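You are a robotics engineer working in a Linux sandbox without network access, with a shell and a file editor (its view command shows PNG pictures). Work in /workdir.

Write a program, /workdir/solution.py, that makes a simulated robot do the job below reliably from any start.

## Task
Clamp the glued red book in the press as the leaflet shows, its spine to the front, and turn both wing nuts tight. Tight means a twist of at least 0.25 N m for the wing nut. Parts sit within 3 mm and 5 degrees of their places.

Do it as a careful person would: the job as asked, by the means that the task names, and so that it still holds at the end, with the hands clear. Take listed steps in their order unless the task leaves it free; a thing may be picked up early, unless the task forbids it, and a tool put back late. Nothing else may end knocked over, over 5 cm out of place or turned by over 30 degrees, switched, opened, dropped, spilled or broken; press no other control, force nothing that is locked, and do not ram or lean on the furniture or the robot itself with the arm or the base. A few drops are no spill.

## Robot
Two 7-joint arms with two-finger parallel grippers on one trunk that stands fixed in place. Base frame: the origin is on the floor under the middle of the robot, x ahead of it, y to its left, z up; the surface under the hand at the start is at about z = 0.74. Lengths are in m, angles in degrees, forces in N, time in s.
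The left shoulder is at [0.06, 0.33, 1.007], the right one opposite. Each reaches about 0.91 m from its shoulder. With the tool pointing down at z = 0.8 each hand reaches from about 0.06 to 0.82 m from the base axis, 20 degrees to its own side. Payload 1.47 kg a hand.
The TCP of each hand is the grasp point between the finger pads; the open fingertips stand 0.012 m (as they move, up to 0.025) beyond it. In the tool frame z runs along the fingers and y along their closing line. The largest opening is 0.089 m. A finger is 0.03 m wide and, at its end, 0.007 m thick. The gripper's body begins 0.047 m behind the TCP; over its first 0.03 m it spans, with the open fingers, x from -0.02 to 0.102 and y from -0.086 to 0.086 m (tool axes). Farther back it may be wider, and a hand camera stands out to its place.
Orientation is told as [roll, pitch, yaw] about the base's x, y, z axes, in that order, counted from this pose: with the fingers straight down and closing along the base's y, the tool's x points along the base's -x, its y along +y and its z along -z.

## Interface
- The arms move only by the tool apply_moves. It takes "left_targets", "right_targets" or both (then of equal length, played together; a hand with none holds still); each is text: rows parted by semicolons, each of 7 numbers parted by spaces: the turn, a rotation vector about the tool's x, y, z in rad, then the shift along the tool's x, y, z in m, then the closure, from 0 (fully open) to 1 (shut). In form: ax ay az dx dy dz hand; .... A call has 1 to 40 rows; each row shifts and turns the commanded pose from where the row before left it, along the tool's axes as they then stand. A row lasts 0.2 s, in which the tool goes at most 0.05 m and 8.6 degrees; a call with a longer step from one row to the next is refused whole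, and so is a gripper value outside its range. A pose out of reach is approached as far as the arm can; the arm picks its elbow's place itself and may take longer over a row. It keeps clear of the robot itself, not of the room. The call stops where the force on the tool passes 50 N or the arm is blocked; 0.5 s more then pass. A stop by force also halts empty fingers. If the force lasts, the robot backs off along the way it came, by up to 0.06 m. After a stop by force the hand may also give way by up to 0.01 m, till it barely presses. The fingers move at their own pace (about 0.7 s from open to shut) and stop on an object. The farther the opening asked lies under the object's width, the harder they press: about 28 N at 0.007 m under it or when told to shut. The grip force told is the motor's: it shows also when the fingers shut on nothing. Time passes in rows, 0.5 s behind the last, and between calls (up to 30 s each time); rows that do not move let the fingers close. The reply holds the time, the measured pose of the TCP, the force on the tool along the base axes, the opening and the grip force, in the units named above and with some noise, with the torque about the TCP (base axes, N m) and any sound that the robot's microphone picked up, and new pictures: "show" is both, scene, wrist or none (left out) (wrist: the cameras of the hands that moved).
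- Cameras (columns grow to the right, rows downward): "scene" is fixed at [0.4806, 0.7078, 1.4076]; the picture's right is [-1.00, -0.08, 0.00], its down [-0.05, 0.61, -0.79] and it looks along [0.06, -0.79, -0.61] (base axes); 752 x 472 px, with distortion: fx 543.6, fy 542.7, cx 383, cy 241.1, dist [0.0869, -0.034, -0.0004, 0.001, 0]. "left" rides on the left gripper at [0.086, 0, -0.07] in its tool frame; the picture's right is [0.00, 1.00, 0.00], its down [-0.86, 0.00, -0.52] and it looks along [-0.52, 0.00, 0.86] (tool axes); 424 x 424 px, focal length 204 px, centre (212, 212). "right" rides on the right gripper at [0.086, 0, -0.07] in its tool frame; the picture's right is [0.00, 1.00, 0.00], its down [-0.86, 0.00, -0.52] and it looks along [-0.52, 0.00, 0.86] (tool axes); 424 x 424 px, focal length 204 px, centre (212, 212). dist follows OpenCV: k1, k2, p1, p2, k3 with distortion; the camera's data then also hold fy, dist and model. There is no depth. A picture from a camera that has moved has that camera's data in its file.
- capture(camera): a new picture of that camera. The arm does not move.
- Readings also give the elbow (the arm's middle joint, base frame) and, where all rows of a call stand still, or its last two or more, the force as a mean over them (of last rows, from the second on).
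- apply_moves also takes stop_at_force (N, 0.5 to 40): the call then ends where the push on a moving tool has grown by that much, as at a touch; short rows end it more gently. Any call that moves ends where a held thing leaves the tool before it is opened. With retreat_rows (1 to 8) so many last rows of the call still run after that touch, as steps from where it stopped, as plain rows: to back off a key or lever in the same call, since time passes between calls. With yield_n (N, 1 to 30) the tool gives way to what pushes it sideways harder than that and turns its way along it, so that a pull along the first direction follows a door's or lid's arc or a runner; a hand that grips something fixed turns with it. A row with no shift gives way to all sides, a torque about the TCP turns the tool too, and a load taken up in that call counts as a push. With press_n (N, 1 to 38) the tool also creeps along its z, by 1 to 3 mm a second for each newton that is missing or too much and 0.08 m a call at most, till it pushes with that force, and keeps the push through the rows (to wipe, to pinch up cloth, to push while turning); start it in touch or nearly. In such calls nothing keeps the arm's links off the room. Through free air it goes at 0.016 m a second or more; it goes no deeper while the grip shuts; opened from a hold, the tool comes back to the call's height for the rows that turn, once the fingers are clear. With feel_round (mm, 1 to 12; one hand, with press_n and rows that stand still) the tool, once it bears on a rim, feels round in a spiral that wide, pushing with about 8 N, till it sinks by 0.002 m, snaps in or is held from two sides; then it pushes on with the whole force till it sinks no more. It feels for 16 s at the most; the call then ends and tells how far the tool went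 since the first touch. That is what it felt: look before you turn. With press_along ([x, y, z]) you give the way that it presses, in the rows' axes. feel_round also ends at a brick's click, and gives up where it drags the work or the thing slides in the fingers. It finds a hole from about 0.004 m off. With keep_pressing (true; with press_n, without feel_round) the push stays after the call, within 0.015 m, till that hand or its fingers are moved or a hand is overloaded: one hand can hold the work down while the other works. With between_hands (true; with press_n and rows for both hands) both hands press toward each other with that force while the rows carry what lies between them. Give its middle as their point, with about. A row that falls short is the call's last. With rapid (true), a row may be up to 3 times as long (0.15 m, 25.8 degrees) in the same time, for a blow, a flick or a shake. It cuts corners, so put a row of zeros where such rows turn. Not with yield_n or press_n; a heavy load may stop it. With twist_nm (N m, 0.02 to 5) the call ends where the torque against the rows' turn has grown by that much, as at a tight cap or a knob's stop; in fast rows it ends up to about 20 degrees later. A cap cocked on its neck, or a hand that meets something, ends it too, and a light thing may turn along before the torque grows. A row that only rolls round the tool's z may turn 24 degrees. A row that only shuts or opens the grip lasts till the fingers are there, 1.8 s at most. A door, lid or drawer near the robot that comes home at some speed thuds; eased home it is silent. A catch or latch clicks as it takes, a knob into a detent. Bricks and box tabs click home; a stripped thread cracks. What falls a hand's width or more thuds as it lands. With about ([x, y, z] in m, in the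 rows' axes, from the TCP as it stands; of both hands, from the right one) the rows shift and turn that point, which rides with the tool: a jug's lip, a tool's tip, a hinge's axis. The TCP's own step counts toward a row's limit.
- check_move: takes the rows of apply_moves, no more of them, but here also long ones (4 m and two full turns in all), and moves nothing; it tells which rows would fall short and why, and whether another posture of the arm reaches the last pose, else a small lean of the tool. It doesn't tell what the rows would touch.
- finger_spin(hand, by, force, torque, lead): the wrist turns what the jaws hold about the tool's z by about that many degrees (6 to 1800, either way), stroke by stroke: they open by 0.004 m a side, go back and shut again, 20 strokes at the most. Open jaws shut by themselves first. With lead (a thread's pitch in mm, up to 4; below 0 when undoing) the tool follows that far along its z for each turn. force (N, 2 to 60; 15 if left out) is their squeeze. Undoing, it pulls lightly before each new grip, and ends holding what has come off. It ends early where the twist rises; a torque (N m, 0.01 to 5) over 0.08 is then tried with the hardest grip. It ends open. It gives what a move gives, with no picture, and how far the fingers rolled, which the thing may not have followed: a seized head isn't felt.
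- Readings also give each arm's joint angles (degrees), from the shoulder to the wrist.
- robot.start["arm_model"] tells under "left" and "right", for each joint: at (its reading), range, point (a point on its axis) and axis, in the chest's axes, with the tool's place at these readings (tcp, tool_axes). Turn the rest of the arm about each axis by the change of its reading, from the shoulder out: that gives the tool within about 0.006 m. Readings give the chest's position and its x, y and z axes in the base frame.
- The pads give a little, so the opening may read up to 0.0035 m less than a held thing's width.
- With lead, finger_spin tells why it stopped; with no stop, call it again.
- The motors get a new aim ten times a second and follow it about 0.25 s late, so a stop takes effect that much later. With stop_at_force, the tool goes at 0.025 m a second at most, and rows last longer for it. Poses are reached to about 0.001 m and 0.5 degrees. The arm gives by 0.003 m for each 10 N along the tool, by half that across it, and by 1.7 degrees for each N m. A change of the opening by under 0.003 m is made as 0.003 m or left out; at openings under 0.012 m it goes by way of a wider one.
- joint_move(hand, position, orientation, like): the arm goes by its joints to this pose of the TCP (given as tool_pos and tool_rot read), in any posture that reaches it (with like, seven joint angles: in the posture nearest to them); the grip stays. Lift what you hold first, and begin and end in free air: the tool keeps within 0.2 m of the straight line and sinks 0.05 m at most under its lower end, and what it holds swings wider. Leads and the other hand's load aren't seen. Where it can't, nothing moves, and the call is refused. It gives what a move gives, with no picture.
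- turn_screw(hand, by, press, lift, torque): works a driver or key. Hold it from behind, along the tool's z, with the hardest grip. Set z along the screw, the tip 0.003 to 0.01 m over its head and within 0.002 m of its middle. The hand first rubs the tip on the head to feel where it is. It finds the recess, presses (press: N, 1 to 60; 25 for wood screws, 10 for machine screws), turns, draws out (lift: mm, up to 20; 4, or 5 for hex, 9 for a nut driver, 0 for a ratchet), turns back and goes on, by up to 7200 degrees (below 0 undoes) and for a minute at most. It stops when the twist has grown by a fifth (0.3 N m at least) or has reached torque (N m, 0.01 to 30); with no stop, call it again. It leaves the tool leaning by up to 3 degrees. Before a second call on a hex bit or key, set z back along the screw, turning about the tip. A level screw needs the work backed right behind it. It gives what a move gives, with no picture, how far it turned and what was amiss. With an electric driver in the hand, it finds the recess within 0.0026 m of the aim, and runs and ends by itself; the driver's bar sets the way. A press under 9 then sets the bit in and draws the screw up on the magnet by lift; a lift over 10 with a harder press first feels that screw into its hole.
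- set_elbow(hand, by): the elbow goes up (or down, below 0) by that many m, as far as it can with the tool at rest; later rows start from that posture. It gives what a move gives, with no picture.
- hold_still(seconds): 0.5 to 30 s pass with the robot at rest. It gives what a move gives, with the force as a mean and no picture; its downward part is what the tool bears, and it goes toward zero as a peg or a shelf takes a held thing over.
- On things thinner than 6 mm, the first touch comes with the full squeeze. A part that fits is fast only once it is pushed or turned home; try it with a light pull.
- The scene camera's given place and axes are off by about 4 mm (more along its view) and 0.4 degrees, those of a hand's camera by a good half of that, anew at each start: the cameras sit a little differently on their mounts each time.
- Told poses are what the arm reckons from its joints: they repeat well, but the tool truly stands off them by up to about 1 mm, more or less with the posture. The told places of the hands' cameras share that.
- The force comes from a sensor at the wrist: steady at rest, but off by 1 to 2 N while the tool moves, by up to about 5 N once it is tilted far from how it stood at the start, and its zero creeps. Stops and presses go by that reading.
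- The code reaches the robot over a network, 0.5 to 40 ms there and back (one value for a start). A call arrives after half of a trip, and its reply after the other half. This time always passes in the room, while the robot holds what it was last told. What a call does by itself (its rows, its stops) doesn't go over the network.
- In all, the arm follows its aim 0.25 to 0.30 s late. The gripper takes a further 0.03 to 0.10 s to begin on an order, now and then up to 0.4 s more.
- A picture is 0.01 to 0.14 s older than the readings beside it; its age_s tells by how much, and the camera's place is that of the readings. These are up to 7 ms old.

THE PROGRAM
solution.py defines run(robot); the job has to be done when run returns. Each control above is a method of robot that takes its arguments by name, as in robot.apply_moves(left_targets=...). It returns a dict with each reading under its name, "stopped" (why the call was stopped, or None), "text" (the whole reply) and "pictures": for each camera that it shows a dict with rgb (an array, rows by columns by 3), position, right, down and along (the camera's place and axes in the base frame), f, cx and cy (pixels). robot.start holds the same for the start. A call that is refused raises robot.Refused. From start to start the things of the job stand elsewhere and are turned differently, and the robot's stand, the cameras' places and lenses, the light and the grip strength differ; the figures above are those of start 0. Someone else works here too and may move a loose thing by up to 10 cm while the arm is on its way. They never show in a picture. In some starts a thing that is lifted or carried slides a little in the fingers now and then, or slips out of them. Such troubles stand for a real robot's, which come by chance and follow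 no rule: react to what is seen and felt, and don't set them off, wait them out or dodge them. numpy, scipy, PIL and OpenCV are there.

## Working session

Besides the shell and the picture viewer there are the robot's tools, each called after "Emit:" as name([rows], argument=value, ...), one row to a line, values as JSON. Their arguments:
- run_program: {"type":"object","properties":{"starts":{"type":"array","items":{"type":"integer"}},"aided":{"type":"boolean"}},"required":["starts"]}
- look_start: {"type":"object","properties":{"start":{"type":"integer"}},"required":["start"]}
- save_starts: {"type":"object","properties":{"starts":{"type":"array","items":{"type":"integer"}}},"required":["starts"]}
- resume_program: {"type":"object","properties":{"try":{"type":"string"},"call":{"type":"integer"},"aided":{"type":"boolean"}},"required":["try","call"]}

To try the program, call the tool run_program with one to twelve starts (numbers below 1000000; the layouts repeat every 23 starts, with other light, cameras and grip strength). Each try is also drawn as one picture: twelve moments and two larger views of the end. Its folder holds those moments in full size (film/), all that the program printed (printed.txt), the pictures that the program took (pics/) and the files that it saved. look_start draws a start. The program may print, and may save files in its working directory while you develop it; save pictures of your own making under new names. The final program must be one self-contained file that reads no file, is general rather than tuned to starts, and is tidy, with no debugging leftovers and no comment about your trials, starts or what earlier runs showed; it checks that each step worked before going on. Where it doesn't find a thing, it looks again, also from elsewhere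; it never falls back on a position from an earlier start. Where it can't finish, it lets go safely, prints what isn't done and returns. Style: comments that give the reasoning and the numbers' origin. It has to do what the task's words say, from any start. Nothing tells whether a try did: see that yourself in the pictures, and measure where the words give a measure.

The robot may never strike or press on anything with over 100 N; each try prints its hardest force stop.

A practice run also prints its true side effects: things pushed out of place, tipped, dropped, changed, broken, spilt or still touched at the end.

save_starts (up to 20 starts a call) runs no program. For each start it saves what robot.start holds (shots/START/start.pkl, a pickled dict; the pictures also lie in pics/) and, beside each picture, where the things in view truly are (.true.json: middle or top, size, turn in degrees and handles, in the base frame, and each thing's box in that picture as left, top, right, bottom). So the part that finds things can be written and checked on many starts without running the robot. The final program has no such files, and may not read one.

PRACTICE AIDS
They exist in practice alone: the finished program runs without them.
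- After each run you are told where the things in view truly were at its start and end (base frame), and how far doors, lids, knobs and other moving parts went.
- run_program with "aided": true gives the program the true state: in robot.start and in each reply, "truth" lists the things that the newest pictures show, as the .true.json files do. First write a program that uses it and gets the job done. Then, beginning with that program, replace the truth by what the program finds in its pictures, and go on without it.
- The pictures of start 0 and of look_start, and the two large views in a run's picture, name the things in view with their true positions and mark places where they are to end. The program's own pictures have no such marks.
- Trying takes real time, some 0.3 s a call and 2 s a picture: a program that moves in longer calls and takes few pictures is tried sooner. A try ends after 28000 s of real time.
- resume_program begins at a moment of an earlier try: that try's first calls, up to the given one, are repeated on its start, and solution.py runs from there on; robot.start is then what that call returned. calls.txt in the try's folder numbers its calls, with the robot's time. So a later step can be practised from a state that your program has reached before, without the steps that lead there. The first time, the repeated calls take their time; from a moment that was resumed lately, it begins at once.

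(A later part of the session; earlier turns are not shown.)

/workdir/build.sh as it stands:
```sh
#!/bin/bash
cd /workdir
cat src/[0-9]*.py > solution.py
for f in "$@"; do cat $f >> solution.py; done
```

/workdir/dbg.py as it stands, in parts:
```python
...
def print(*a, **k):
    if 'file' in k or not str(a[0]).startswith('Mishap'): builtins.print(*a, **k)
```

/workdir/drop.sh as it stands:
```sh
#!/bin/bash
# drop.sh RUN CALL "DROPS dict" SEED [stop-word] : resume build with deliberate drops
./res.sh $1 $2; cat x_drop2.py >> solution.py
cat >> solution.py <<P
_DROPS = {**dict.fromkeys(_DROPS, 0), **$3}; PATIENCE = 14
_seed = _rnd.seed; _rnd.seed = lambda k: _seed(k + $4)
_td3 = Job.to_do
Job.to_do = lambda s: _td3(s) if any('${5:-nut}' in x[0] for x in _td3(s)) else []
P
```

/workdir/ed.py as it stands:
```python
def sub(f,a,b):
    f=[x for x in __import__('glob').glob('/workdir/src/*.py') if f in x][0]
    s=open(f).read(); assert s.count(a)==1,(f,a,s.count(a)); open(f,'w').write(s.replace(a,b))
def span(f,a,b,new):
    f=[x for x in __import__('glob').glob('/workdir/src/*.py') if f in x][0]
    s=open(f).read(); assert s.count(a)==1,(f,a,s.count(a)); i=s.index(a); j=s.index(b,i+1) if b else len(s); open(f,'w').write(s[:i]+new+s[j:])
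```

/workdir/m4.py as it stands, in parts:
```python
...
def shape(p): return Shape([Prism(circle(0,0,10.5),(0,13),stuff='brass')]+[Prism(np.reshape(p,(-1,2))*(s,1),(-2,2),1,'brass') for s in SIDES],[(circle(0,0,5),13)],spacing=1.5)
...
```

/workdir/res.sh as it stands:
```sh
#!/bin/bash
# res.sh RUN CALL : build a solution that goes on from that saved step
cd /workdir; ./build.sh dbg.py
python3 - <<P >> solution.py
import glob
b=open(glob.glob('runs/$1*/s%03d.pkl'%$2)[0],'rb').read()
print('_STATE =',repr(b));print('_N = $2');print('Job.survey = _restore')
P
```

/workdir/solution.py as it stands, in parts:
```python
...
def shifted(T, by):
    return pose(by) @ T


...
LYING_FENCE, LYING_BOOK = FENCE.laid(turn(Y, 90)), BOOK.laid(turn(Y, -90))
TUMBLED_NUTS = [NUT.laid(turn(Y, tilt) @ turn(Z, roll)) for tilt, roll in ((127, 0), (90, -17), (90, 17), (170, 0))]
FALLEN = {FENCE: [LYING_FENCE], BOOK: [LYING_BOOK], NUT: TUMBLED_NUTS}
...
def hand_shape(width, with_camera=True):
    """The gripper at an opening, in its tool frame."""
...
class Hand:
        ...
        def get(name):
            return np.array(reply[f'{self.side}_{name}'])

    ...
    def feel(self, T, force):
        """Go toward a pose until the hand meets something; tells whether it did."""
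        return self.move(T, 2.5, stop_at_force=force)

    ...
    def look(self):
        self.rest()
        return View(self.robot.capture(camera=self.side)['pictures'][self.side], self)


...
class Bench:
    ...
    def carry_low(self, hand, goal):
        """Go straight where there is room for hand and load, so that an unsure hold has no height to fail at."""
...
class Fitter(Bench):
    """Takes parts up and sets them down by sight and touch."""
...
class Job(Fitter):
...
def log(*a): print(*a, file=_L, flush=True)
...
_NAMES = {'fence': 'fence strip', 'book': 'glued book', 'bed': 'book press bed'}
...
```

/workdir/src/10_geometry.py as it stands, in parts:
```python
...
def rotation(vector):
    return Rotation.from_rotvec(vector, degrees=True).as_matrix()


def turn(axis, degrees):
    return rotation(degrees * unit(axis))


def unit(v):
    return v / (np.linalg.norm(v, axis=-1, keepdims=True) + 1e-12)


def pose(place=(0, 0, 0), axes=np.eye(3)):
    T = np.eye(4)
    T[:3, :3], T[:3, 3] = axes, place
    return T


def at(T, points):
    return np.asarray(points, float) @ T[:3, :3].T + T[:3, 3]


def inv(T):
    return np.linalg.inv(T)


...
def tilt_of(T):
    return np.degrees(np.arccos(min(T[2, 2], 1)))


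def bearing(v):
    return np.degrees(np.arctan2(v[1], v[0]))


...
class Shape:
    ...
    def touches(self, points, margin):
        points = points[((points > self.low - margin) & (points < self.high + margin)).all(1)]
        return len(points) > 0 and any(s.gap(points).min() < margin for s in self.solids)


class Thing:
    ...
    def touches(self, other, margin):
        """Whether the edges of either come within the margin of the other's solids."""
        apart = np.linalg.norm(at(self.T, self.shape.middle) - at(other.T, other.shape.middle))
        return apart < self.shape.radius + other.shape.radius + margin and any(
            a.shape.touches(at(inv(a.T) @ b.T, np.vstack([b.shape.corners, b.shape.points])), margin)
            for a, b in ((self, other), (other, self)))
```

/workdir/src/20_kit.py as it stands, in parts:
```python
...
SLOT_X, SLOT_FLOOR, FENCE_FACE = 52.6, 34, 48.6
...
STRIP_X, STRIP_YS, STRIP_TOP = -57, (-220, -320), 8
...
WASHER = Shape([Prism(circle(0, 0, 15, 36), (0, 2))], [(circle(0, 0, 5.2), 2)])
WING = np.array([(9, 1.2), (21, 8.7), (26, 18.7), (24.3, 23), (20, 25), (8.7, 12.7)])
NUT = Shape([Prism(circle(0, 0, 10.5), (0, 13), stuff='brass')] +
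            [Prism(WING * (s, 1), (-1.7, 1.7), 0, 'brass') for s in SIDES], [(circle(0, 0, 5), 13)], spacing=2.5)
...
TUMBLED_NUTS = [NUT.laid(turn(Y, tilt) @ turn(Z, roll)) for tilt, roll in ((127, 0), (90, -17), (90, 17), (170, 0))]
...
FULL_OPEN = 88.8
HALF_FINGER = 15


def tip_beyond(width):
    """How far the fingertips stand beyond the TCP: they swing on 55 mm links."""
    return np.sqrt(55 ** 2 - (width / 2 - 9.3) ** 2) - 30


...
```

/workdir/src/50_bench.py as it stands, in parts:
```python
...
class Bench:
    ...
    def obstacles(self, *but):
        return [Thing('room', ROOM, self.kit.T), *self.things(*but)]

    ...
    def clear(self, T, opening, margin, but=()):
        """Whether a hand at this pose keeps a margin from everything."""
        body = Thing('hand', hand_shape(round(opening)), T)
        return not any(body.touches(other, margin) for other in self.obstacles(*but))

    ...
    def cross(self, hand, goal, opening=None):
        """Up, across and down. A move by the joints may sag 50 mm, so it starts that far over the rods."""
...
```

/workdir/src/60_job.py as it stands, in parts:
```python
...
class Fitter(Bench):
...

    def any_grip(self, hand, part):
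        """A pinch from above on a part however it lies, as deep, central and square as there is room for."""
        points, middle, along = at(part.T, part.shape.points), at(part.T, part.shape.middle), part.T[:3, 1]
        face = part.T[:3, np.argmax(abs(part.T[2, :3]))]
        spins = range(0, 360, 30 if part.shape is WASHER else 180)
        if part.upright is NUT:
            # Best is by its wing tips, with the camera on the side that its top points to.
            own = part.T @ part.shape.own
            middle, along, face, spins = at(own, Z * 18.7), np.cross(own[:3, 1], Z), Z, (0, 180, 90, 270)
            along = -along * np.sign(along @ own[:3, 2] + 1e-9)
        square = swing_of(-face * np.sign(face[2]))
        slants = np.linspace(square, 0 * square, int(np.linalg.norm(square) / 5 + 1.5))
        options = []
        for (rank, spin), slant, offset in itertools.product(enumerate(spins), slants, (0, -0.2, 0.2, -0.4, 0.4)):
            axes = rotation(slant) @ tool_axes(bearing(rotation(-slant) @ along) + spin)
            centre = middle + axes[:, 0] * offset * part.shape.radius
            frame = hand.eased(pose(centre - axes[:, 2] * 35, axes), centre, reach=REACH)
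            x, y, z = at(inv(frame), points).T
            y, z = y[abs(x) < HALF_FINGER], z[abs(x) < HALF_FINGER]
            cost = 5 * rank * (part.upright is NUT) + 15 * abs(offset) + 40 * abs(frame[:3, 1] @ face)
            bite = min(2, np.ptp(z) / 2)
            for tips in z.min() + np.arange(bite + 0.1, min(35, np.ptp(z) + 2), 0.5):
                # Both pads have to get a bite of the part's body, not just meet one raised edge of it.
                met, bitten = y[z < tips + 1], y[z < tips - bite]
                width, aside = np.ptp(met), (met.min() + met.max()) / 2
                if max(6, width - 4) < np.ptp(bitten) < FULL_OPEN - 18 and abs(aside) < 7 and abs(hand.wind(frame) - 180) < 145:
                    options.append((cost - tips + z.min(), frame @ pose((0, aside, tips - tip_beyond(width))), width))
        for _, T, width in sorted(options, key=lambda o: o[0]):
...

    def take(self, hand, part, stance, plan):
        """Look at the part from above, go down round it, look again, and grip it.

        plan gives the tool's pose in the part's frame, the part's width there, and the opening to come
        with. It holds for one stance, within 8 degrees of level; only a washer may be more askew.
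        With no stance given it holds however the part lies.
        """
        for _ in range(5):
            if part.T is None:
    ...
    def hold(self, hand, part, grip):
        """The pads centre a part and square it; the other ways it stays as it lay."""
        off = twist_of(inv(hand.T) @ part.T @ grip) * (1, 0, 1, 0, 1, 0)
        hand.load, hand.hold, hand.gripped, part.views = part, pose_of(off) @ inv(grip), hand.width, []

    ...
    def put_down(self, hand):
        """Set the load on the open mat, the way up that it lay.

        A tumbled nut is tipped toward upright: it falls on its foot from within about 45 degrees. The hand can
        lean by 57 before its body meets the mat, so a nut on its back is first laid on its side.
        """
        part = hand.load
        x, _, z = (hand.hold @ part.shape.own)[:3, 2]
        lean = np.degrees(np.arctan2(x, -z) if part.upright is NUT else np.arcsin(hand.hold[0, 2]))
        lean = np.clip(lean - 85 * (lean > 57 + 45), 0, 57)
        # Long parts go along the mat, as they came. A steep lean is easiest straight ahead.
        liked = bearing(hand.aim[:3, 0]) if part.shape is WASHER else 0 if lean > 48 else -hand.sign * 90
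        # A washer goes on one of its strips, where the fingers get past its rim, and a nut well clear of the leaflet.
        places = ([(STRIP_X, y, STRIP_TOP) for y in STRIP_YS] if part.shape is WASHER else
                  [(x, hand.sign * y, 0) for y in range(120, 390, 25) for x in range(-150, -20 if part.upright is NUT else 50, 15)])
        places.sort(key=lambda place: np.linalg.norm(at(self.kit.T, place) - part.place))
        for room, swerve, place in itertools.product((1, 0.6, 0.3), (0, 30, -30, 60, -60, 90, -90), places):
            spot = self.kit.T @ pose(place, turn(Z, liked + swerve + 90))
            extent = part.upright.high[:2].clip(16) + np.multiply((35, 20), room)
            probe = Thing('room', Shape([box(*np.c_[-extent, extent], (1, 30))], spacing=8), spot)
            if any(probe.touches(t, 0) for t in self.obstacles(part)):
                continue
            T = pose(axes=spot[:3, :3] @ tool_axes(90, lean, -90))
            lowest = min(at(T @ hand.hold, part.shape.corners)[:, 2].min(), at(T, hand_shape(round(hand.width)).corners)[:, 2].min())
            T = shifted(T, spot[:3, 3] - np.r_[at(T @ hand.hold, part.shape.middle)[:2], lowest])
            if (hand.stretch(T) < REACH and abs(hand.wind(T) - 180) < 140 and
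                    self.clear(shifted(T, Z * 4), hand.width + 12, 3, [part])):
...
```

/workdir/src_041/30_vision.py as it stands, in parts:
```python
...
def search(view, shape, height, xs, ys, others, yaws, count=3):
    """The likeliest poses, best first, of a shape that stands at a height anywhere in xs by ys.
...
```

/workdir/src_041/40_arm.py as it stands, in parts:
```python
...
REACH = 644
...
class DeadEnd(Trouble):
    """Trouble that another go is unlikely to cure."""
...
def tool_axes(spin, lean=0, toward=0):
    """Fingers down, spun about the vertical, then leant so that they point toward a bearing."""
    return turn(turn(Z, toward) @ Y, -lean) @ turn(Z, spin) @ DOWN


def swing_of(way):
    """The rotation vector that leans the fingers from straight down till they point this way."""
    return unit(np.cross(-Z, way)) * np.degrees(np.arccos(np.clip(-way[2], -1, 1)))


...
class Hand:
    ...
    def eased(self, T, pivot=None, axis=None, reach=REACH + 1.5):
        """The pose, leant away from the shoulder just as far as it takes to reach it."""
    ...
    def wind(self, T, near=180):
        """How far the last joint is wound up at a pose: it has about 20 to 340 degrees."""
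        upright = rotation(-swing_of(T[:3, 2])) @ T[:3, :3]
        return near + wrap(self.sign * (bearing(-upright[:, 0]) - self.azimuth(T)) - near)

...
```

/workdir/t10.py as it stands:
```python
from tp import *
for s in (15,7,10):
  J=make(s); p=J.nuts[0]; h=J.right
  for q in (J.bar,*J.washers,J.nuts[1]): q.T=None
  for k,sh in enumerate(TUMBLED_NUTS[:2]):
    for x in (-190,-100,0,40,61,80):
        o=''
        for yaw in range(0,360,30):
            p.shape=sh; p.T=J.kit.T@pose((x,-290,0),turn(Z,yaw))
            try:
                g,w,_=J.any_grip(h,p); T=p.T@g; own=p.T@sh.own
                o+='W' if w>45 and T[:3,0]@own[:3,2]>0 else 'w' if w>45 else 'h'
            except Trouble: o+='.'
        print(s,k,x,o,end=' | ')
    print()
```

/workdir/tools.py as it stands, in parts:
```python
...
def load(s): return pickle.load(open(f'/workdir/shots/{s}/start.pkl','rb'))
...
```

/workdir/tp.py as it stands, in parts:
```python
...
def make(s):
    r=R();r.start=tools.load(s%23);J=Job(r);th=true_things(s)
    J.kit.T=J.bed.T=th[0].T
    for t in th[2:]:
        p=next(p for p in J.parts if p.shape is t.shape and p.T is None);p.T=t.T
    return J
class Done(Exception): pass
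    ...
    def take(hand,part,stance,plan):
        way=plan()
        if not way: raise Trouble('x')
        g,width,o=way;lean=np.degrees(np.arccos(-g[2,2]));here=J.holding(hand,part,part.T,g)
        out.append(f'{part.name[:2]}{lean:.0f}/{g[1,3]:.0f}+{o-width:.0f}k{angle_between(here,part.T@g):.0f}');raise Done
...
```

```bash
cd /workdir && python3 - <<'E'
from ed import *
span('60_', '    def any_grip(self', "            centre = middle + axes", '''    def any_grip(self, hand, part):
        """A pinch from above on a part however it lies, as deep, central and square as there is room for."""
        points, middle, along = at(part.T, part.shape.points), at(part.T, part.shape.middle), part.T[:3, 1]
        face = part.T[:3, np.argmax(abs(part.T[2, :3]))]
        square = swing_of(-face * np.sign(face[2]))
        # Each way is a cost, a spin of the tool and a slant of it.
        ways = [(0, spin, slant) for spin in range(0, 360, 30 if part.shape is WASHER else 180)
                for slant in np.linspace(square, 0 * square, int(np.linalg.norm(square) / 5 + 1.5))]
        if part.upright is NUT:
            # Best is by its wing tips, with the camera on the side that its top points to. To right a nut that
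            # is on its back, the hand has to begin leant backward, as far as the camera clears the mat.
            own = part.T @ part.shape.own
            middle, along, face = at(own, Z * WING[2, 1]), np.cross(own[:3, 1], Z), Z
            along = -along * np.sign(along @ own[:3, 2] + 1e-9)
            ways = [(0, 0, unit(np.cross(-Z, along)) * back) for back in (37, 31) if tilt_of(own) > 100]
            ways += [(25 * rank, spin, 0 * Z) for rank, spin in enumerate((0, 180, 90, 270), 1)]
        options = []
        for (cost, spin, slant), offset in itertools.product(ways, (0, -0.2, 0.2, -0.36, 0.36)):
            axes = rotation(slant) @ tool_axes(bearing(rotation(-slant) @ along) + spin)
''')
sub('60_', "            cost = 5 * rank * (part.upright is NUT) + 15 * abs(offset) + 40 * abs(frame[:3, 1] @ face)", "            cost += 15 * abs(offset) + 40 * abs(frame[:3, 1] @ face)")
span('60_', '''        A tumbled nut is tipped toward''', "        places.sort(", '''        A tumbled nut is tipped toward upright: it falls on its foot from within 40 degrees. If the grip doesn't
        allow that, the nut is laid where there is room for a better one.
        """
        part = hand.load
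        x, _, z = (hand.hold @ part.shape.own)[:3, 2]
        lean = np.degrees(np.arctan2(x, -z) if part.upright is NUT else np.arcsin(hand.hold[0, 2]))
        righted = -36 < lean < MOST_LEAN + 36
        lean = np.clip(lean, 0, MOST_LEAN) * righted
        # Long parts go along the mat, as they came. A steep lean is easiest straight ahead.
        liked = bearing(hand.aim[:3, 0]) if part.shape is WASHER else 0 if lean > 48 else -hand.sign * 90
        # A washer goes on one of its strips, where the fingers get past its rim, and a nut well clear of the leaflet.
        places = ([(STRIP_X, y, STRIP_TOP) for y in STRIP_YS] if part.shape is WASHER else
                  [(x, hand.sign * y, 0) for y in range(195, 390, 25) for x in range(-150, -20 if part.upright is NUT else 50, 15)])
''')
sub('60_', "np.multiply((35, 20), room)", "np.multiply((35, 20 if righted else 110), room)")
sub('20_', "HALF_FINGER = 15\n", "HALF_FINGER = 15\nMOST_LEAN = 63                    # with the fingertips on the mat, the gripper's body meets it at 68 degrees\n")
E
./build.sh; sed -i "s/o+='W' if w>45/o+='B' if w>45 and T[2,0]<-.4 else 'W' if w>45/" t10.py; python3 t10.py; grep -n "def put_down" -A45 src/60_job.py | sed -n '16,46p'
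```

```text
15 0 -190 BBBBBBwwBBBB | 15 0 -100 BhBBBBwwhBBB | 15 0 0 WWBBBBwwBBBB | 15 0 40 WWhBBBwwBBhW | 15 0 61 .hWBBBwwBBWh | 15 0 80 .hhhBB..BhWw | 
15 1 -190 WWWWWWwwWWWW | 15 1 -100 WhWWWWwwhWWW | 15 1 0 WWWWWWwwWWWW | 15 1 40 WWWWWWwwWWWW | 15 1 61 hhWWWWwwWWWw | 15 1 80 hhh.WWhhWhhw | 
7 0 -190 BBBBBBwwBBBB | 7 0 -100 BhBBBBwwhBBB | 7 0 0 WWhhBBwwBBhh | 7 0 40 WWWhBBwwBBWh | 7 0 61 WWhWBBwwBhWh | 7 0 80 hhhWhBhwBhWW | 
7 1 -190 WWWWWWwwWWWW | 7 1 -100 WhWWWWwwhWWW | 7 1 0 WWWWWWwwWWWW | 7 1 40 WWWWWWwwWWWW | 7 1 61 WWWWWWwwhhhh | 7 1 80 hhWWWWhhhhhh | 
10 0 -190 BBBBBwwwBBBB | 10 0 -100 BhBBBwwwhBBB | 10 0 0 WWBBBwwwBBBW | 10 0 40 WWBBBwwwBBBW | 10 0 61 .hWBBwwwBBWh | 10 0 80 ..WhB...BhW. | 
10 1 -190 WWWWWwwwWWWW | 10 1 -100 WhWWWwwwhWWW | 10 1 0 WWWWWwwwWWWW | 10 1 40 WWWWWwwwWWWW | 10 1 61 hhWWWwwwWWWh | 10 1 80 hhh.WhhhWhhh | 
200-                  [(x, hand.sign * y, 0) for y in range(195, 390, 25) for x in range(-150, -20 if part.upright is NUT else 50, 15)])
201-        places.sort(key=lambda place: np.linalg.norm(at(self.kit.T, place) - part.place))
202-        for room, swerve, place in itertools.product((1, 0.6, 0.3), (0, 30, -30, 60, -60, 90, -90), places):
203-            spot = self.kit.T @ pose(place, turn(Z, liked + swerve + 90))
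204-            extent = part.upright.high[:2].clip(16) + np.multiply((35, 20 if righted else 110), room)
205-            probe = Thing('room', Shape([box(*np.c_[-extent, extent], (1, 30))], spacing=8), spot)
206-            if any(probe.touches(t, 0) for t in self.obstacles(part)):
207-                continue
208-            T = pose(axes=spot[:3, :3] @ tool_axes(90, lean, -90))
209-            lowest = min(at(T @ hand.hold, part.shape.corners)[:, 2].min(), at(T, hand_shape(round(hand.width)).corners)[:, 2].min())
210-            T = shifted(T, spot[:3, 3] - np.r_[at(T @ hand.hold, part.shape.middle)[:2], lowest])
211-            if (hand.stretch(T) < REACH and abs(hand.wind(T) - 180) < 140 and
212-                    self.clear(shifted(T, Z * 4), hand.width + 12, 3, [part])):
213-                break
214-        else:
215-            raise DeadEnd(f'there is no room to set the {part.name} down')
216-        # It may hang lower than it did, so the last stretch goes by feel. Pressed on the mat, a
217-        # tumbled nut would swivel out of the pinch; that is let go just over it.
218-        self.carry_low(hand, shifted(T, Z * 30))
219-        hand.load = part.T = None
220-        hand.feel(shifted(T, Z * (3 if part.upright is NUT else -3)), 3)
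221-        self.let_go(hand)
222-
223-    def inspect(self, hand, part, seat, within=2.5):
224-        """See that a part sits at a place, by default well within the 3 mm and 5 degrees allowed."""
225-        view, part.T = hand.look(), self.bed.T @ seat
226-        self.watch_press(view)
227-        part.T = self.bed.T @ seat
228-        # A nut may have turned by any amount, and the turn of a round part is of no account.
229-        guesses = [part.T @ pose(axes=turn(Z, yaw)) for yaw in (range(0, 180, 20) if part.shape is NUT else [0])]
230-        share = self.best_fit(view, part, guesses, ON_ROD if part.shape is NUT else self.leeway(part))
```

```bash
cd /workdir && python3 - <<'E'
from ed import *
span('60_', "            lowest = min(at(T @ hand.hold", "            T = shifted(T, spot", '''            # Pressed on the mat, a nut would pop out of a pinch on its wing tips; it is let go 3 mm short.
            lowest = min(at(T @ hand.hold, part.shape.corners)[:, 2].min() - 6 * (part.upright is NUT),
                         at(T, hand_shape(round(hand.width)).corners)[:, 2].min())
''')
span('60_', "        # It may hang lower than it did, so", "        self.let_go(hand)\n\n    def inspect", '''        # It may hang lower than it did, so the last stretch goes by feel.
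        self.carry_low(hand, shifted(T, Z * 30))
        hand.load = part.T = None
        hand.feel(shifted(T, Z * -3), 3)
''')
sub('20_', "((127, 0), (90, -17)", "((124, 0), (90, -17)")
E
cat > x_tell.py <<'E'
def _tell(job,hand,tag,name='wing nut'):
    hand.look(); tr=[u for u in _S['truth'] if u['name']==_NAMES.get(name,name)]
    u=min(tr,key=lambda u:np.linalg.norm(np.array(u['centre'])*1e3-hand.T[:3,3]),default=None)
    log('>>>',tag,u and (np.array(u['centre'])*1e3-job.kit.place,u['tilt'],u['yaw'],u['foot_top_z']), 'w %.1f lean %.0f'%(hand.width,np.degrees(np.arcsin(hand.T[2,0]))))
_pd=Fitter.put_down
def _pdn(job,hand):
    name=hand.load.name; lg=job.let_go; _tell(job,hand,'lifted',name)
    def let_go(h): _tell(job,h,'low',name); lg(h); _tell(job,h,'end',name)
    job.let_go=let_go
    def put_down(): _pd(job,hand)
    try: put_down()
    finally: del job.let_go
Fitter.put_down=_pdn
_rs=Job.survey
def _sv(s):
    _rs(s)
    for p in s.parts:
        if p not in s.seats: p.T=None
Job.survey=_sv
E
./drop.sh 044_start245 265 "{'wing nut':1}" 3; cat x_tell.py >> solution.py; echo "PATIENCE = 9" >> solution.py
```

```text
(no output)
```

Emit:
resume_program(try="044_start245", call=265, aided=true)

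```text
start 245: the program ran to its end; ended at 788 s after 265 calls; force stops 0; side effects: none; picture: runs/046_start245/film.png
truly, at the start (base frame, m): fence strip middle [0.473, 0.392, 0.756], turned -90.0 degrees; glued book middle [0.725, 0.335, 0.803], turned 0.0 degrees; pressing board middle [0.611, 0.301, 0.762], turned -78.0 degrees; cross bar middle [0.715, -0.215, 0.76], turned -90.0 degrees; washer middle [0.628, -0.155, 0.758], turned -90.0 degrees; washer middle [0.628, -0.255, 0.758], turned -90.0 degrees; wing nut middle [0.573, -0.149, 0.762], turned -25.0 degrees; wing nut middle [0.559, -0.311, 0.762], turned 119.0 degrees; press kit board middle [0.63, 0.065, 0.759], turned -90.0 degrees; book press bed middle [0.685, 0.065, 0.814], turned -90.0 degrees
truly, at the end (base frame, m): fence strip middle [0.738, 0.065, 0.799], turned 90.0 degrees; glued book middle [0.68, 0.063, 0.807], turned 176.0 degrees; pressing board middle [0.686, 0.064, 0.832], turned -90.0 degrees; cross bar middle [0.685, 0.064, 0.856], turned -90.0 degrees; washer middle [0.685, -0.04, 0.868], turned -83.0 degrees; washer middle [0.684, 0.17, 0.868], turned -63.0 degrees; wing nut middle [0.623, -0.077, 0.758], turned 56.0 degrees; wing nut middle [0.685, 0.17, 0.89], turned -139.0 degrees
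Not done: right wing nut on its rod
```

```bash
cd /workdir; grep -E ">>>|TROUBLE|Error|DROP|found|take/take/stayed/follow/share_of|e/stayed/follow/share_of" runs/046_start245/log.txt | grep -v purpose | sed 's/array//; s/  */ /g; s/!!! TROUBLE [a-z_\/]*//; s/ moved \[[^]]*\]//; s/e\/stayed\/follow\/share_of wing nut//' | cut -c1-130
```

```text
 found wing nut fallen [ -82. -379. 12.] tilt 0/124 err [-0.9 0.4 2.6] true tilt 124
 found wing nut fallen [-112. -175. 12.] tilt 0/124 err [ 2. -3.7 2.6] true tilt 124
 fit@280  share 0.82 onbed [ -81. -380.4 -0. -0.1 -0.1 -37. ] est-true [-1.8 0.5 2.6] tilt 124 yaw 53.0
 fit@283  share 0.80 onbed [ -81.2 -380.4 0. -0.1 -0.1 -37. ] est-true [-2.1 0.5 2.7] tilt 124 yaw 53.0
 the wing nut lay awkwardly and is set down anew
>>> lifted (([ -82.3, -378.3, 37.8]), 124, 53.0, [0.77, 0.801]) w 52.1 lean -31
 the wing nut slipped out of the fingers
 found wing nut fallen [-112. -175. 12.] tilt 0/124 err [ 1.9 -3.5 2.6] true tilt 124
 found wing nut fallen [ -92. -379. 11.] tilt 0/90 err [ 0.4 -1.4 -0.2] true tilt 90
 fit@310  share 0.70 onbed [-112.7 -173.1 -0.3 -0.1 0. 105.7] est-true [ 2.3 -4. 2.6] tilt 124 yaw 15.0
 fit@313  share 0.90 onbed [-113.2 -172.9 -0.2 -0.1 0. 106.4] est-true [ 1.9 -3.8 2.7] tilt 124 yaw 15.0
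 the wing nut lay awkwardly and is set down anew
>>> lifted (([-113.3, -172.3, 37.8]), 123, 15.0, [0.77, 0.802]) w 52.1 lean -31
>>> low (([-133.3, -194.3, 19.8]), 30, -89.0, [0.752, 0.785]) w 52.1 lean 63
>>> end (([-138.3, -194.3, 13.8]), 0, -82.0, [0.749, 0.774]) w 64.0 lean 63
 found wing nut up [-137. -196. 13.] tilt 0/0 err [ 1.2 -1.5 -1.3] true tilt 0
 fit@344  share 0.86 onbed [-137. -195.7 -0.2 -0.1 -0. 8.3] est-true [ 1.3 -1.2 -1.3] tilt 0 yaw -82.0
 fit@347  share 0.15 onbed [-138.6 -196.3 -0.3 -0.1 -0. 9.4] est-true [ 1.7 69.2 -1.3] tilt 0 yaw -88.0
 fit@347  share 0.15 onbed [-137.4 -196.1 0.2 1.7 -1. 7.7] est-true [ 2.8 69.1 -0.9] tilt 0 yaw -88.0
 found wing nut up [-139. -267. 13.] tilt 0/0 err [ 0.9 -1.3 -1.3] true tilt 0
 fit@362  share 0.92 onbed [-139.2 -266.7 -0.2 -0.1 -0. 2.2] est-true [ 1.1 -1.2 -1.3] tilt 0 yaw -88.0
 fit@365  share 0.87 onbed [-138.9 -266.7 -0.1 -0.1 -0. 2. ] est-true [ 1.4 -1.2 -1.2] tilt 0 yaw -88.0
=== DROP 368 wing nut swing 4/14 [ -99.6 -162.3 182.6]
 found wing nut fallen [-144. -193. 12.] tilt 0/124 err [-0.6 0.5 1.6] true tilt 90
 found wing nut fallen [ -92. -379. 11.] tilt 0/90 err [ 0.4 -1.5 -0.2] true tilt 90
 fit@386  share 0.52 onbed [-143.4 -194.5 -0.3 -0. -0.1 -60.9] est-true [-1.2 1.1 1.6] tilt 90 yaw 30.0
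 fit@386  share 0.50 onbed [-144.5 -195.7 -1.2 -11.2 -0.6 -53.6] est-true [-1.6 1.9 0.3] tilt 90 yaw 30.0
 fit@389  share 0.42 onbed [-142.3 -196.7 -0.3 -0. -0.1 -56.4] est-true [-0.3 -1.1 1.6] tilt 90 yaw 30.0
 fit@389  share 0.47 onbed [-144.6 -194.4 -1.3 -9.5 2.3 -50.4] est-true [-1.5 2.6 0.3] tilt 90 yaw 30.0
 the wing nut lay awkwardly and is set down anew
>>> lifted (([-144.3, -192.3, 37.8]), 90, 30.0, [0.769, 0.804]) w 50.8 lean -31
>>> low (([-151.3, -193.3, 17.8]), 1, 72.0, [0.753, 0.779]) w 50.8 lean 59
>>> end (([-151.3, -193.3, 13.8]), 0, 69.0, [0.749, 0.774]) w 62.4 lean 59
 found wing nut up [-150. -194. 13.] tilt 0/0 err [ 1.1 -1.2 -1.3] true tilt 0
 fit@420  share 0.94 onbed [-150.3 -194.6 -0.3 -0.1 -0. -20.5] est-true [ 1.1 -1. -1.3] tilt 0 yaw 69.0
 fit@423  share 0.92 onbed [-150. -194.5 -0.2 -0. -0. -21.1] est-true [ 1.3 -1. -1.2] tilt 0 yaw 69.0
 the wing nut slipped out of the fingers
 found wing nut fallen [ -92. -379. 11.] tilt 0/90 err [ 0.5 -1.4 -0.2] true tilt 90
 found wing nut fallen [-114. -142. 11.] tilt 0/90 err [ 1.3 -1.8 -0.2] true tilt 90
 fit@443  share 0.92 onbed [ -92. -378.9 0. -0.1 -0. -21.7] est-true [ 0.1 -1.4 -0.2] tilt 90 yaw 68.0
 fit@446  share 0.87 onbed [ -91.9 -379. -0. -0.1 -0. -22. ] est-true [ 0.2 -1.5 -0.2] tilt 90 yaw 68.0
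 the wing nut lay awkwardly and is set down anew
>>> lifted (([ -93.3, -376.3, 38.8]), 90, 67.0, [0.769, 0.805]) w 50.8 lean 0
>>> low (([-137.3, -368.3, 16.8]), 27, 105.0, [0.745, 0.785]) w 50.5 lean 63
>>> end (([-144.3, -367.3, 13.8]), 0, 108.0, [0.749, 0.774]) w 62.0 lean 63
 found wing nut up [-144. -369. 13.] tilt 0/0 err [ 0.8 -1.7 -1.3] true tilt 0
 fit@477  share 0.95 onbed [-143.5 -369.8 -0.1 0. -0.1 -162.1] est-true [ 0.6 -2.3 -1.3] tilt 0 yaw 108.0
 fit@480  share 0.81 onbed [-143.5 -369.5 -0.1 0. -0.1 -162.1] est-true [ 0.6 -2. -1.3] tilt 0 yaw 108.0
 fit@500  share 0.85 onbed [-114.2 -142.1 -0.3 -0.1 0.1 174. ] est-true [ 1.3 -1.9 -0.2] tilt 90 yaw 84.0
 fit@503  share 0.78 onbed [-113.8 -141.8 -0.4 -0. 0.1 173.7] est-true [ 1.6 -1.6 -0.3] tilt 90 yaw 84.0
 the wing nut lay awkwardly and is set down anew
>>> lifted (([-115.3, -141.3, 37.8]), 90, 85.0, [0.769, 0.804]) w 50.8 lean 0
 the wing nut slipped out of the fingers
 found wing nut fallen [ -64. -140. 12.] tilt 0/124 err [-1. -0. 2.6] true tilt 124
 the wing nut lies where the hand cannot take it
```

```bash
cd /workdir && python3 - <<'E'
from ed import *
span('60_', '    def any_grip(self', "    def take(self", '''    def deepest_pinch(self, hand, part, frame):
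        """With the tool on its way along a frame's z: how deep it gets round a part, its pose, and the part's width."""
        x, y, z = at(inv(frame) @ part.T, part.shape.points).T
        y, z = y[abs(x) < HALF_FINGER], z[abs(x) < HALF_FINGER]
        bite, best = min(2, np.ptp(z) / 2), None
        for tips in z.min() + np.arange(bite + 0.1, min(35, np.ptp(z) + 2), 0.5):
            # Both pads have to get a bite of the part's body, not just meet one raised edge of it.
            met, bitten = y[z < tips + 1], y[z < tips - bite]
            width, aside = np.ptp(met), (met.min() + met.max()) / 2
            if max(6, width - 4) < np.ptp(bitten) < FULL_OPEN - 18 and abs(aside) < 7:
                T = frame @ pose((0, aside, tips - tip_beyond(width)))
                way_in = [shifted(T, Z * over) for over in ([0] if best else (0, 25, 60))]
                if not (self.clear(T, width, 0.2, [part]) and all(self.clear(U, width + 14, 0.2) for U in way_in)):
                    break
                best = tips - z.min(), T, width
        return best

    def any_grip(self, hand, part):
        """A pinch on a part however it lies, as deep, central and square as there is room for."""
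        middle, along = at(part.T, part.shape.middle), part.T[:3, 1]
        face = part.T[:3, np.argmax(abs(part.T[2, :3]))]
        square = swing_of(-face * np.sign(face[2]))
        # Each way is a spin of the tool and a slant of it; a group of ways is tried only if those before it all fail.
        spins = range(0, 360, 30 if part.shape is WASHER else 90 if part.upright is NUT else 180)
        groups = [itertools.product(spins, np.linspace(square, 0 * square, int(np.linalg.norm(square) / 5 + 1.5)))]
        if part.upright is NUT:
            # Best is by its wing tips, with the camera on the side that its top points to. To right a nut that
            # is on its back, the hand has to begin leant backward, as far as the camera clears the mat.
            own = part.T @ part.shape.own
            middle, along, face = at(own, Z * WING[2, 1]), np.cross(own[:3, 1], Z), Z
            along = -along * np.sign(along @ own[:3, 2] + 1e-9)
            groups = [[(0, unit(np.cross(-Z, along)) * back) for back in (37, 31) if tilt_of(own) > 100],
                      [(0, 0 * Z)], [(180, 0 * Z)], [(90, 0 * Z), (270, 0 * Z)]]
        # Close beside the press, the hand has to lean away from that.
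        groups += [itertools.product(spins, [turn(Z, b) @ X * lean for b in range(0, 360, 45)]) for lean in (15, 30, 45)]
        for ways in groups:
            options = []
            for (spin, slant), offset in itertools.product(ways, (0, -0.2, 0.2, -0.36, 0.36)):
                axes = rotation(slant) @ tool_axes(bearing(rotation(-slant) @ along) + spin)
                centre = middle + axes[:, 0] * offset * part.shape.radius
                frame = hand.eased(pose(centre - axes[:, 2] * 35, axes), centre, reach=REACH)
                found = abs(hand.wind(frame) - 180) < 145 and self.deepest_pinch(hand, part, frame)
                if found:
                    depth, T, width = found
                    options.append((15 * abs(offset) + 40 * abs(frame[:3, 1] @ face) - depth, T, width))
            if options:
                _, T, width = min(options, key=lambda o: o[0])
                return inv(part.T) @ T, width, width + 14
        raise DeadEnd(f'the {part.name} lies where the hand cannot take it')

''')
sub('60_', "def deepest_pinch(self, hand, part, frame)", "def deepest_pinch(self, part, frame)")
sub('60_', "self.deepest_pinch(hand, part, frame)", "self.deepest_pinch(part, frame)")
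E
./build.sh; cat > t11.py <<'E'
from tp import *
J=make(int(sys.argv[1])); p=J.nuts[0]; h=J.right
seats=[(J.fence,pose((SLOT_X,0,34))),(J.book,pose((48.6,0,58),turn(Y,-90))),(J.board,pose((0.5,0,70))),(J.bar,pose((0,0,96)))]
for q,s in seats: q.T=J.bed.T@s
for q in (*J.washers,J.nuts[1]): q.T=None
for sh in (NUT,*TUMBLED_NUTS[:2]):
    t0=time.time()
    for xy in ((-64,-150),(0,-150),(0,-175),(-100,-100),(-85,0),(80,-290),(-225,-250)):
        o=''
        for yaw in range(0,360,45):
            p.shape=sh; p.T=J.kit.T@pose((*xy,0 if xy[0]>-205 else -9),turn(Z,yaw))
            if any(Thing('',sh,shifted(p.T,Z)).touches(t,0) for t in J.obstacles(p)): o+='x'; continue
            try:
                g,w,_=J.any_grip(h,p); T=p.T@g; own=p.T@sh.own
                o+='B' if w>45 and T[2,0]<-.4 and T[:3,0]@own[:3,2]>0 else 'L' if T[2,2]>-.98 else 'W' if w>45 and T[:3,0]@own[:3,2]>0 else 'w' if w>45 else 'h'
            except Trouble: o+='.'
        print(xy,o,end=' | ')
    print(round((time.time()-t0)/56,1))
E
python3 t11.py 15 & python3 t11.py 7; wait
```

```text
(-64, -150) LLhLLLhL | (0, -150) xLLLxLLL | (0, -175) hLwLhLwL | (-100, -100) LLxLLLxL | (-85, 0) wLhLwLhL | (80, -290) hwwwhwww | (-225, -250) wwwwwwww | 0.6
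(-64, -150) xxhxxLBL | (0, -150) LLLLLLBL | (0, -175) hLhLhLBB | (-100, -100) hxxBLhxh | (-85, 0) wLhLBLhL | (80, -290) hwLBhBLw | (-225, -250) BxxLwhxx | 0.1
(-64, -150) xxLLLLWL | (0, -150) LLLLLLLL | (0, -175) hLLLhLWW | (-100, -100) LLxLLhxL | (-85, 0) wLhLWLhL | (80, -290) hwLWhWhw | (-225, -250) Whhhwhxx | 0.3
(-64, -150) LLhLLLhL | (0, -150) xLLLxLLL | (0, -175) hhwLhhwL | (-100, -100) LLxLLLxL | (-85, 0) wLhLwLhL | (80, -290) WWWwWWwW | (-225, -250) wwwwwwww | 0.7
(-64, -150) xxhxxLBL | (0, -150) LLLLLLBL | (0, -175) LLhLhwBW | (-100, -100) hxxBLhxh | (-85, 0) wLhLBLhL | (80, -290) LLWBhwLL | (-225, -250) BxxLwhxx | 0.2
(-64, -150) xxLLLLWL | (0, -150) LLLLLLLL | (0, -175) hLLLhhWW | (-100, -100) LLxLLhxL | (-85, 0) wLhLWLhL | (80, -290) LLWWhhhL | (-225, -250) Whhhwhxx | 0.4
```

```bash
cd /workdir && cat > t12.py <<'E'
import glob,re,collections,numpy as np,sys
D=collections.defaultdict(list)
for f in glob.glob(sys.argv[1]):
    for l in open(f):
        m=re.search(r'fit@\d+ (\S+) (.*?) share ([\d.]+)',l)
        if m:
            w=m.group(1).split('/'); k='nut' if 'watch_nut' in m.group(1) or 'h_nut/' in m.group(1) else ''
            if w[-1] in('inspect','watch_load','watch_press','calibrate'): D[w[-1]+k,m.group(2)].append(float(m.group(3)))
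for k,v in sorted(D.items()): print(k,len(v),np.sort(v)[:5],np.median(v).round(2))
E
python3 t12.py 'runs/0[34]*/log.txt'
```

```text
('calibrate', 'station') 42 [0.8  0.81 0.81 0.81 0.81] 0.84
('inspect', 'book') 83 [0.49 0.55 0.57 0.58 0.58] 0.67
('inspect', 'cross bar') 30 [0.75 0.84 0.86 0.87 0.88] 0.92
('inspect', 'fence') 44 [0.54 0.62 0.63 0.65 0.66] 0.78
('inspect', 'pressing board') 30 [0.83 0.84 0.86 0.87 0.88] 0.91
('inspect', 'washer') 56 [0.82 0.85 0.85 0.85 0.86] 0.91
('inspect', 'wing nut') 52 [0.84 0.84 0.85 0.86 0.87] 0.92
('inspectnut', 'wing nut') 55 [0.77 0.78 0.8  0.82 0.82] 0.88
('watch_load', 'book') 40 [0.78 0.79 0.81 0.82 0.83] 0.89
('watch_load', 'cross bar') 32 [0.85 0.85 0.85 0.85 0.85] 0.87
('watch_load', 'fence') 49 [0.46 0.54 0.61 0.69 0.73] 0.86
('watch_load', 'pressing board') 32 [0.81 0.84 0.84 0.85 0.87] 0.91
('watch_load', 'washer') 80 [0.68 0.7  0.75 0.81 0.83] 0.91
('watch_load', 'wing nut') 78 [0.3  0.31 0.34 0.34 0.35] 0.86
('watch_press', 'bed') 661 [0.   0.   0.   0.   0.49] 0.85
```

```bash
cd /workdir && grep -E "watch_load wing nut share 0\.[0-6]|watch_press bed share 0\.[0-4]" runs/0[34]*/log.txt | sed 's/runs\///; s/\/log.txt//; s/  */ /g' | cut -c1-190
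```

```text
030_start1: fit@242 round/present/watch_load wing nut share 0.31 moved [0.5 0.3 0.1 0. 0.1 0.1] onbed [ -33. -118.9 137.1 0.2 0.1 -66.9] est-true [-5.2 -2. -0.3] tilt 5 yaw -136.0
030_start1: fit@248 round/present/watch_load wing nut share 0.35 moved [-0.2 -0.3 0.5 0. -0. 0. ] onbed [ -32.8 -118.8 137.5 0.1 0. -67. ] est-true [-5.8 -0.7 0.1] tilt 5 yaw -136.0
030_start1: fit@254 round/present/watch_load wing nut share 0.34 moved [ 0.4 -0.5 0.2 0.2 0.1 0.1] onbed [ -32.6 -119.4 137.3 0.3 -0. -66.9] est-true [-5.7 -2.2 -0.1] tilt 5 yaw -136.0
030_start1: fit@260 round/present/watch_load wing nut share 0.38 moved [ 0.2 0. 0.1 -0.1 -0. 0. ] onbed [ -32.5 -118.7 137.2 0.1 0.1 -67. ] est-true [-5.5 -1.5 -0.2] tilt 5 yaw -136.0
030_start1: fit@266 round/present/watch_load wing nut share 0.34 moved [-0.1 -0.3 0.3 -0. -0. -0. ] onbed [ -32.4 -118.6 137.5 0.1 0. -67.1] est-true [-6.4 -1.4 -0.8] tilt 5 yaw -136.0
030_start1: fit@272 round/present/watch_load wing nut share 0.30 moved [ 0.2 -0.1 0.1 0.2 0. 0.1] onbed [ -32.6 -118.9 136.9 0.3 -0.1 -67. ] est-true [-5.7 -1.8 -0.4] tilt 5 yaw -136.0
031_start0: fit@235 round/present/watch_load wing nut share 0.65 moved [ 0.9 -1.3 0.6 0.1 0.2 0.6] onbed [-31.3 86.5 143.5 0.3 -0.1 -60.3] est-true [-0.3 -1.6 1.1] tilt 1 yaw 32.0
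031_start26: fit@195 round/present/watch_load wing nut share 0.59 moved [ 0.6 -0.8 0.1 -0.3 0.1 -0.5] onbed [-26.7 80.7 143.3 -0.4 0.2 -49.2] est-true [ 0.4 -0.9 -0.6] tilt 0 yaw -142.0
032_start110: fit@259 round/present/watch_load wing nut share 0.52 moved [-0.4 -1.5 1.3 0.6 -0. 0.2] onbed [ -33.8 -118.4 144.9 0.4 -0.2 -66.4] est-true [-0.6 0.4 -0.4] tilt 1 yaw -152.0
032_start128: fit@69 t/watch_load/watch_press bed share 0.49 moved [ 0.2 1.1 -0. -0. -0. 0. ] onbed [ 0. 0. 0. 0. -0. -0.] est-true [-0.9 1.2 -2.4] tilt 0 yaw -90.0
037_start140: fit@82 watch_load/watch_press bed share 0.00 moved [ 0. 0. 0. -0. -0. 0.] onbed [ 0. 0. 0. -0. -0. 0.] est-true [ 1.7 -0.9 -0.4] tilt 0 yaw -90.0
037_start140: fit@116 watch_load/watch_press bed share 0.00 moved [ 0. -0. 0. 0. -0. -0.] onbed [ 0. -0. 0. 0. -0. -0.] est-true [ 1.4 -0.9 -0.4] tilt 0 yaw -90.0
037_start140: fit@228 watch_load/watch_press bed share 0.00 moved [ 0. 0. -0. -0. 0. -0.] onbed [ 0. 0. -0. -0. 0. -0.] est-true [ 1.2 -1.3 -0.4] tilt 0 yaw -90.0
038_start144: fit@49 watch_load/watch_press bed share 0.00 moved [ 0. 0. 0. -0. -0. 0.] onbed [ 0. 0. 0. -0. -0. 0.] est-true [-1.1 1.5 -2.4] tilt 0 yaw -90.0
039_start202: fit@210 round/present/watch_load wing nut share 0.60 moved [-0.3 -0.9 1.1 0.1 -0.1 0.4] onbed [-28.6 84.4 144.3 0.2 -0.2 -52.9] 
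039_start204: fit@227 round/present/watch_load wing nut share 0.58 moved [ 0.4 -1.3 1. 0.4 -0. 0.2] onbed [-27.7 82.2 144.3 0.1 -0.3 -51.4] 
039_start207: fit@189 round/present/watch_load wing nut share 0.66 moved [ 1.1 -3.5 -0.8 -8.4 0.3 0.7] onbed [-32.9 85. 142.1 -7.2 4.8 -60.2] 
039_start207: fit@203 round/present/watch_load wing nut share 0.61 moved [-0. -2.6 1.5 -8.2 -0. 0.1] onbed [-33.3 86.8 145.1 -7.4 4.3 -60.4] 
039_start207: fit@215 round/present/watch_load wing nut share 0.62 moved [ 0.1 0.3 -0.7 0.4 0.2 -0.2] onbed [-30.3 87.8 142.2 0.3 -0.1 -61.2] 
046_start245: fit@486 esent/present/watch_load wing nut share 0.67 moved [ 1.1 -1.3 1. 0.4 0. 0.6] onbed [-27.5 81.5 143.9 0.2 -0.1 -50.8] est-true [ 1.2 -1.3 0.2] tilt 1 yaw -139.0
```

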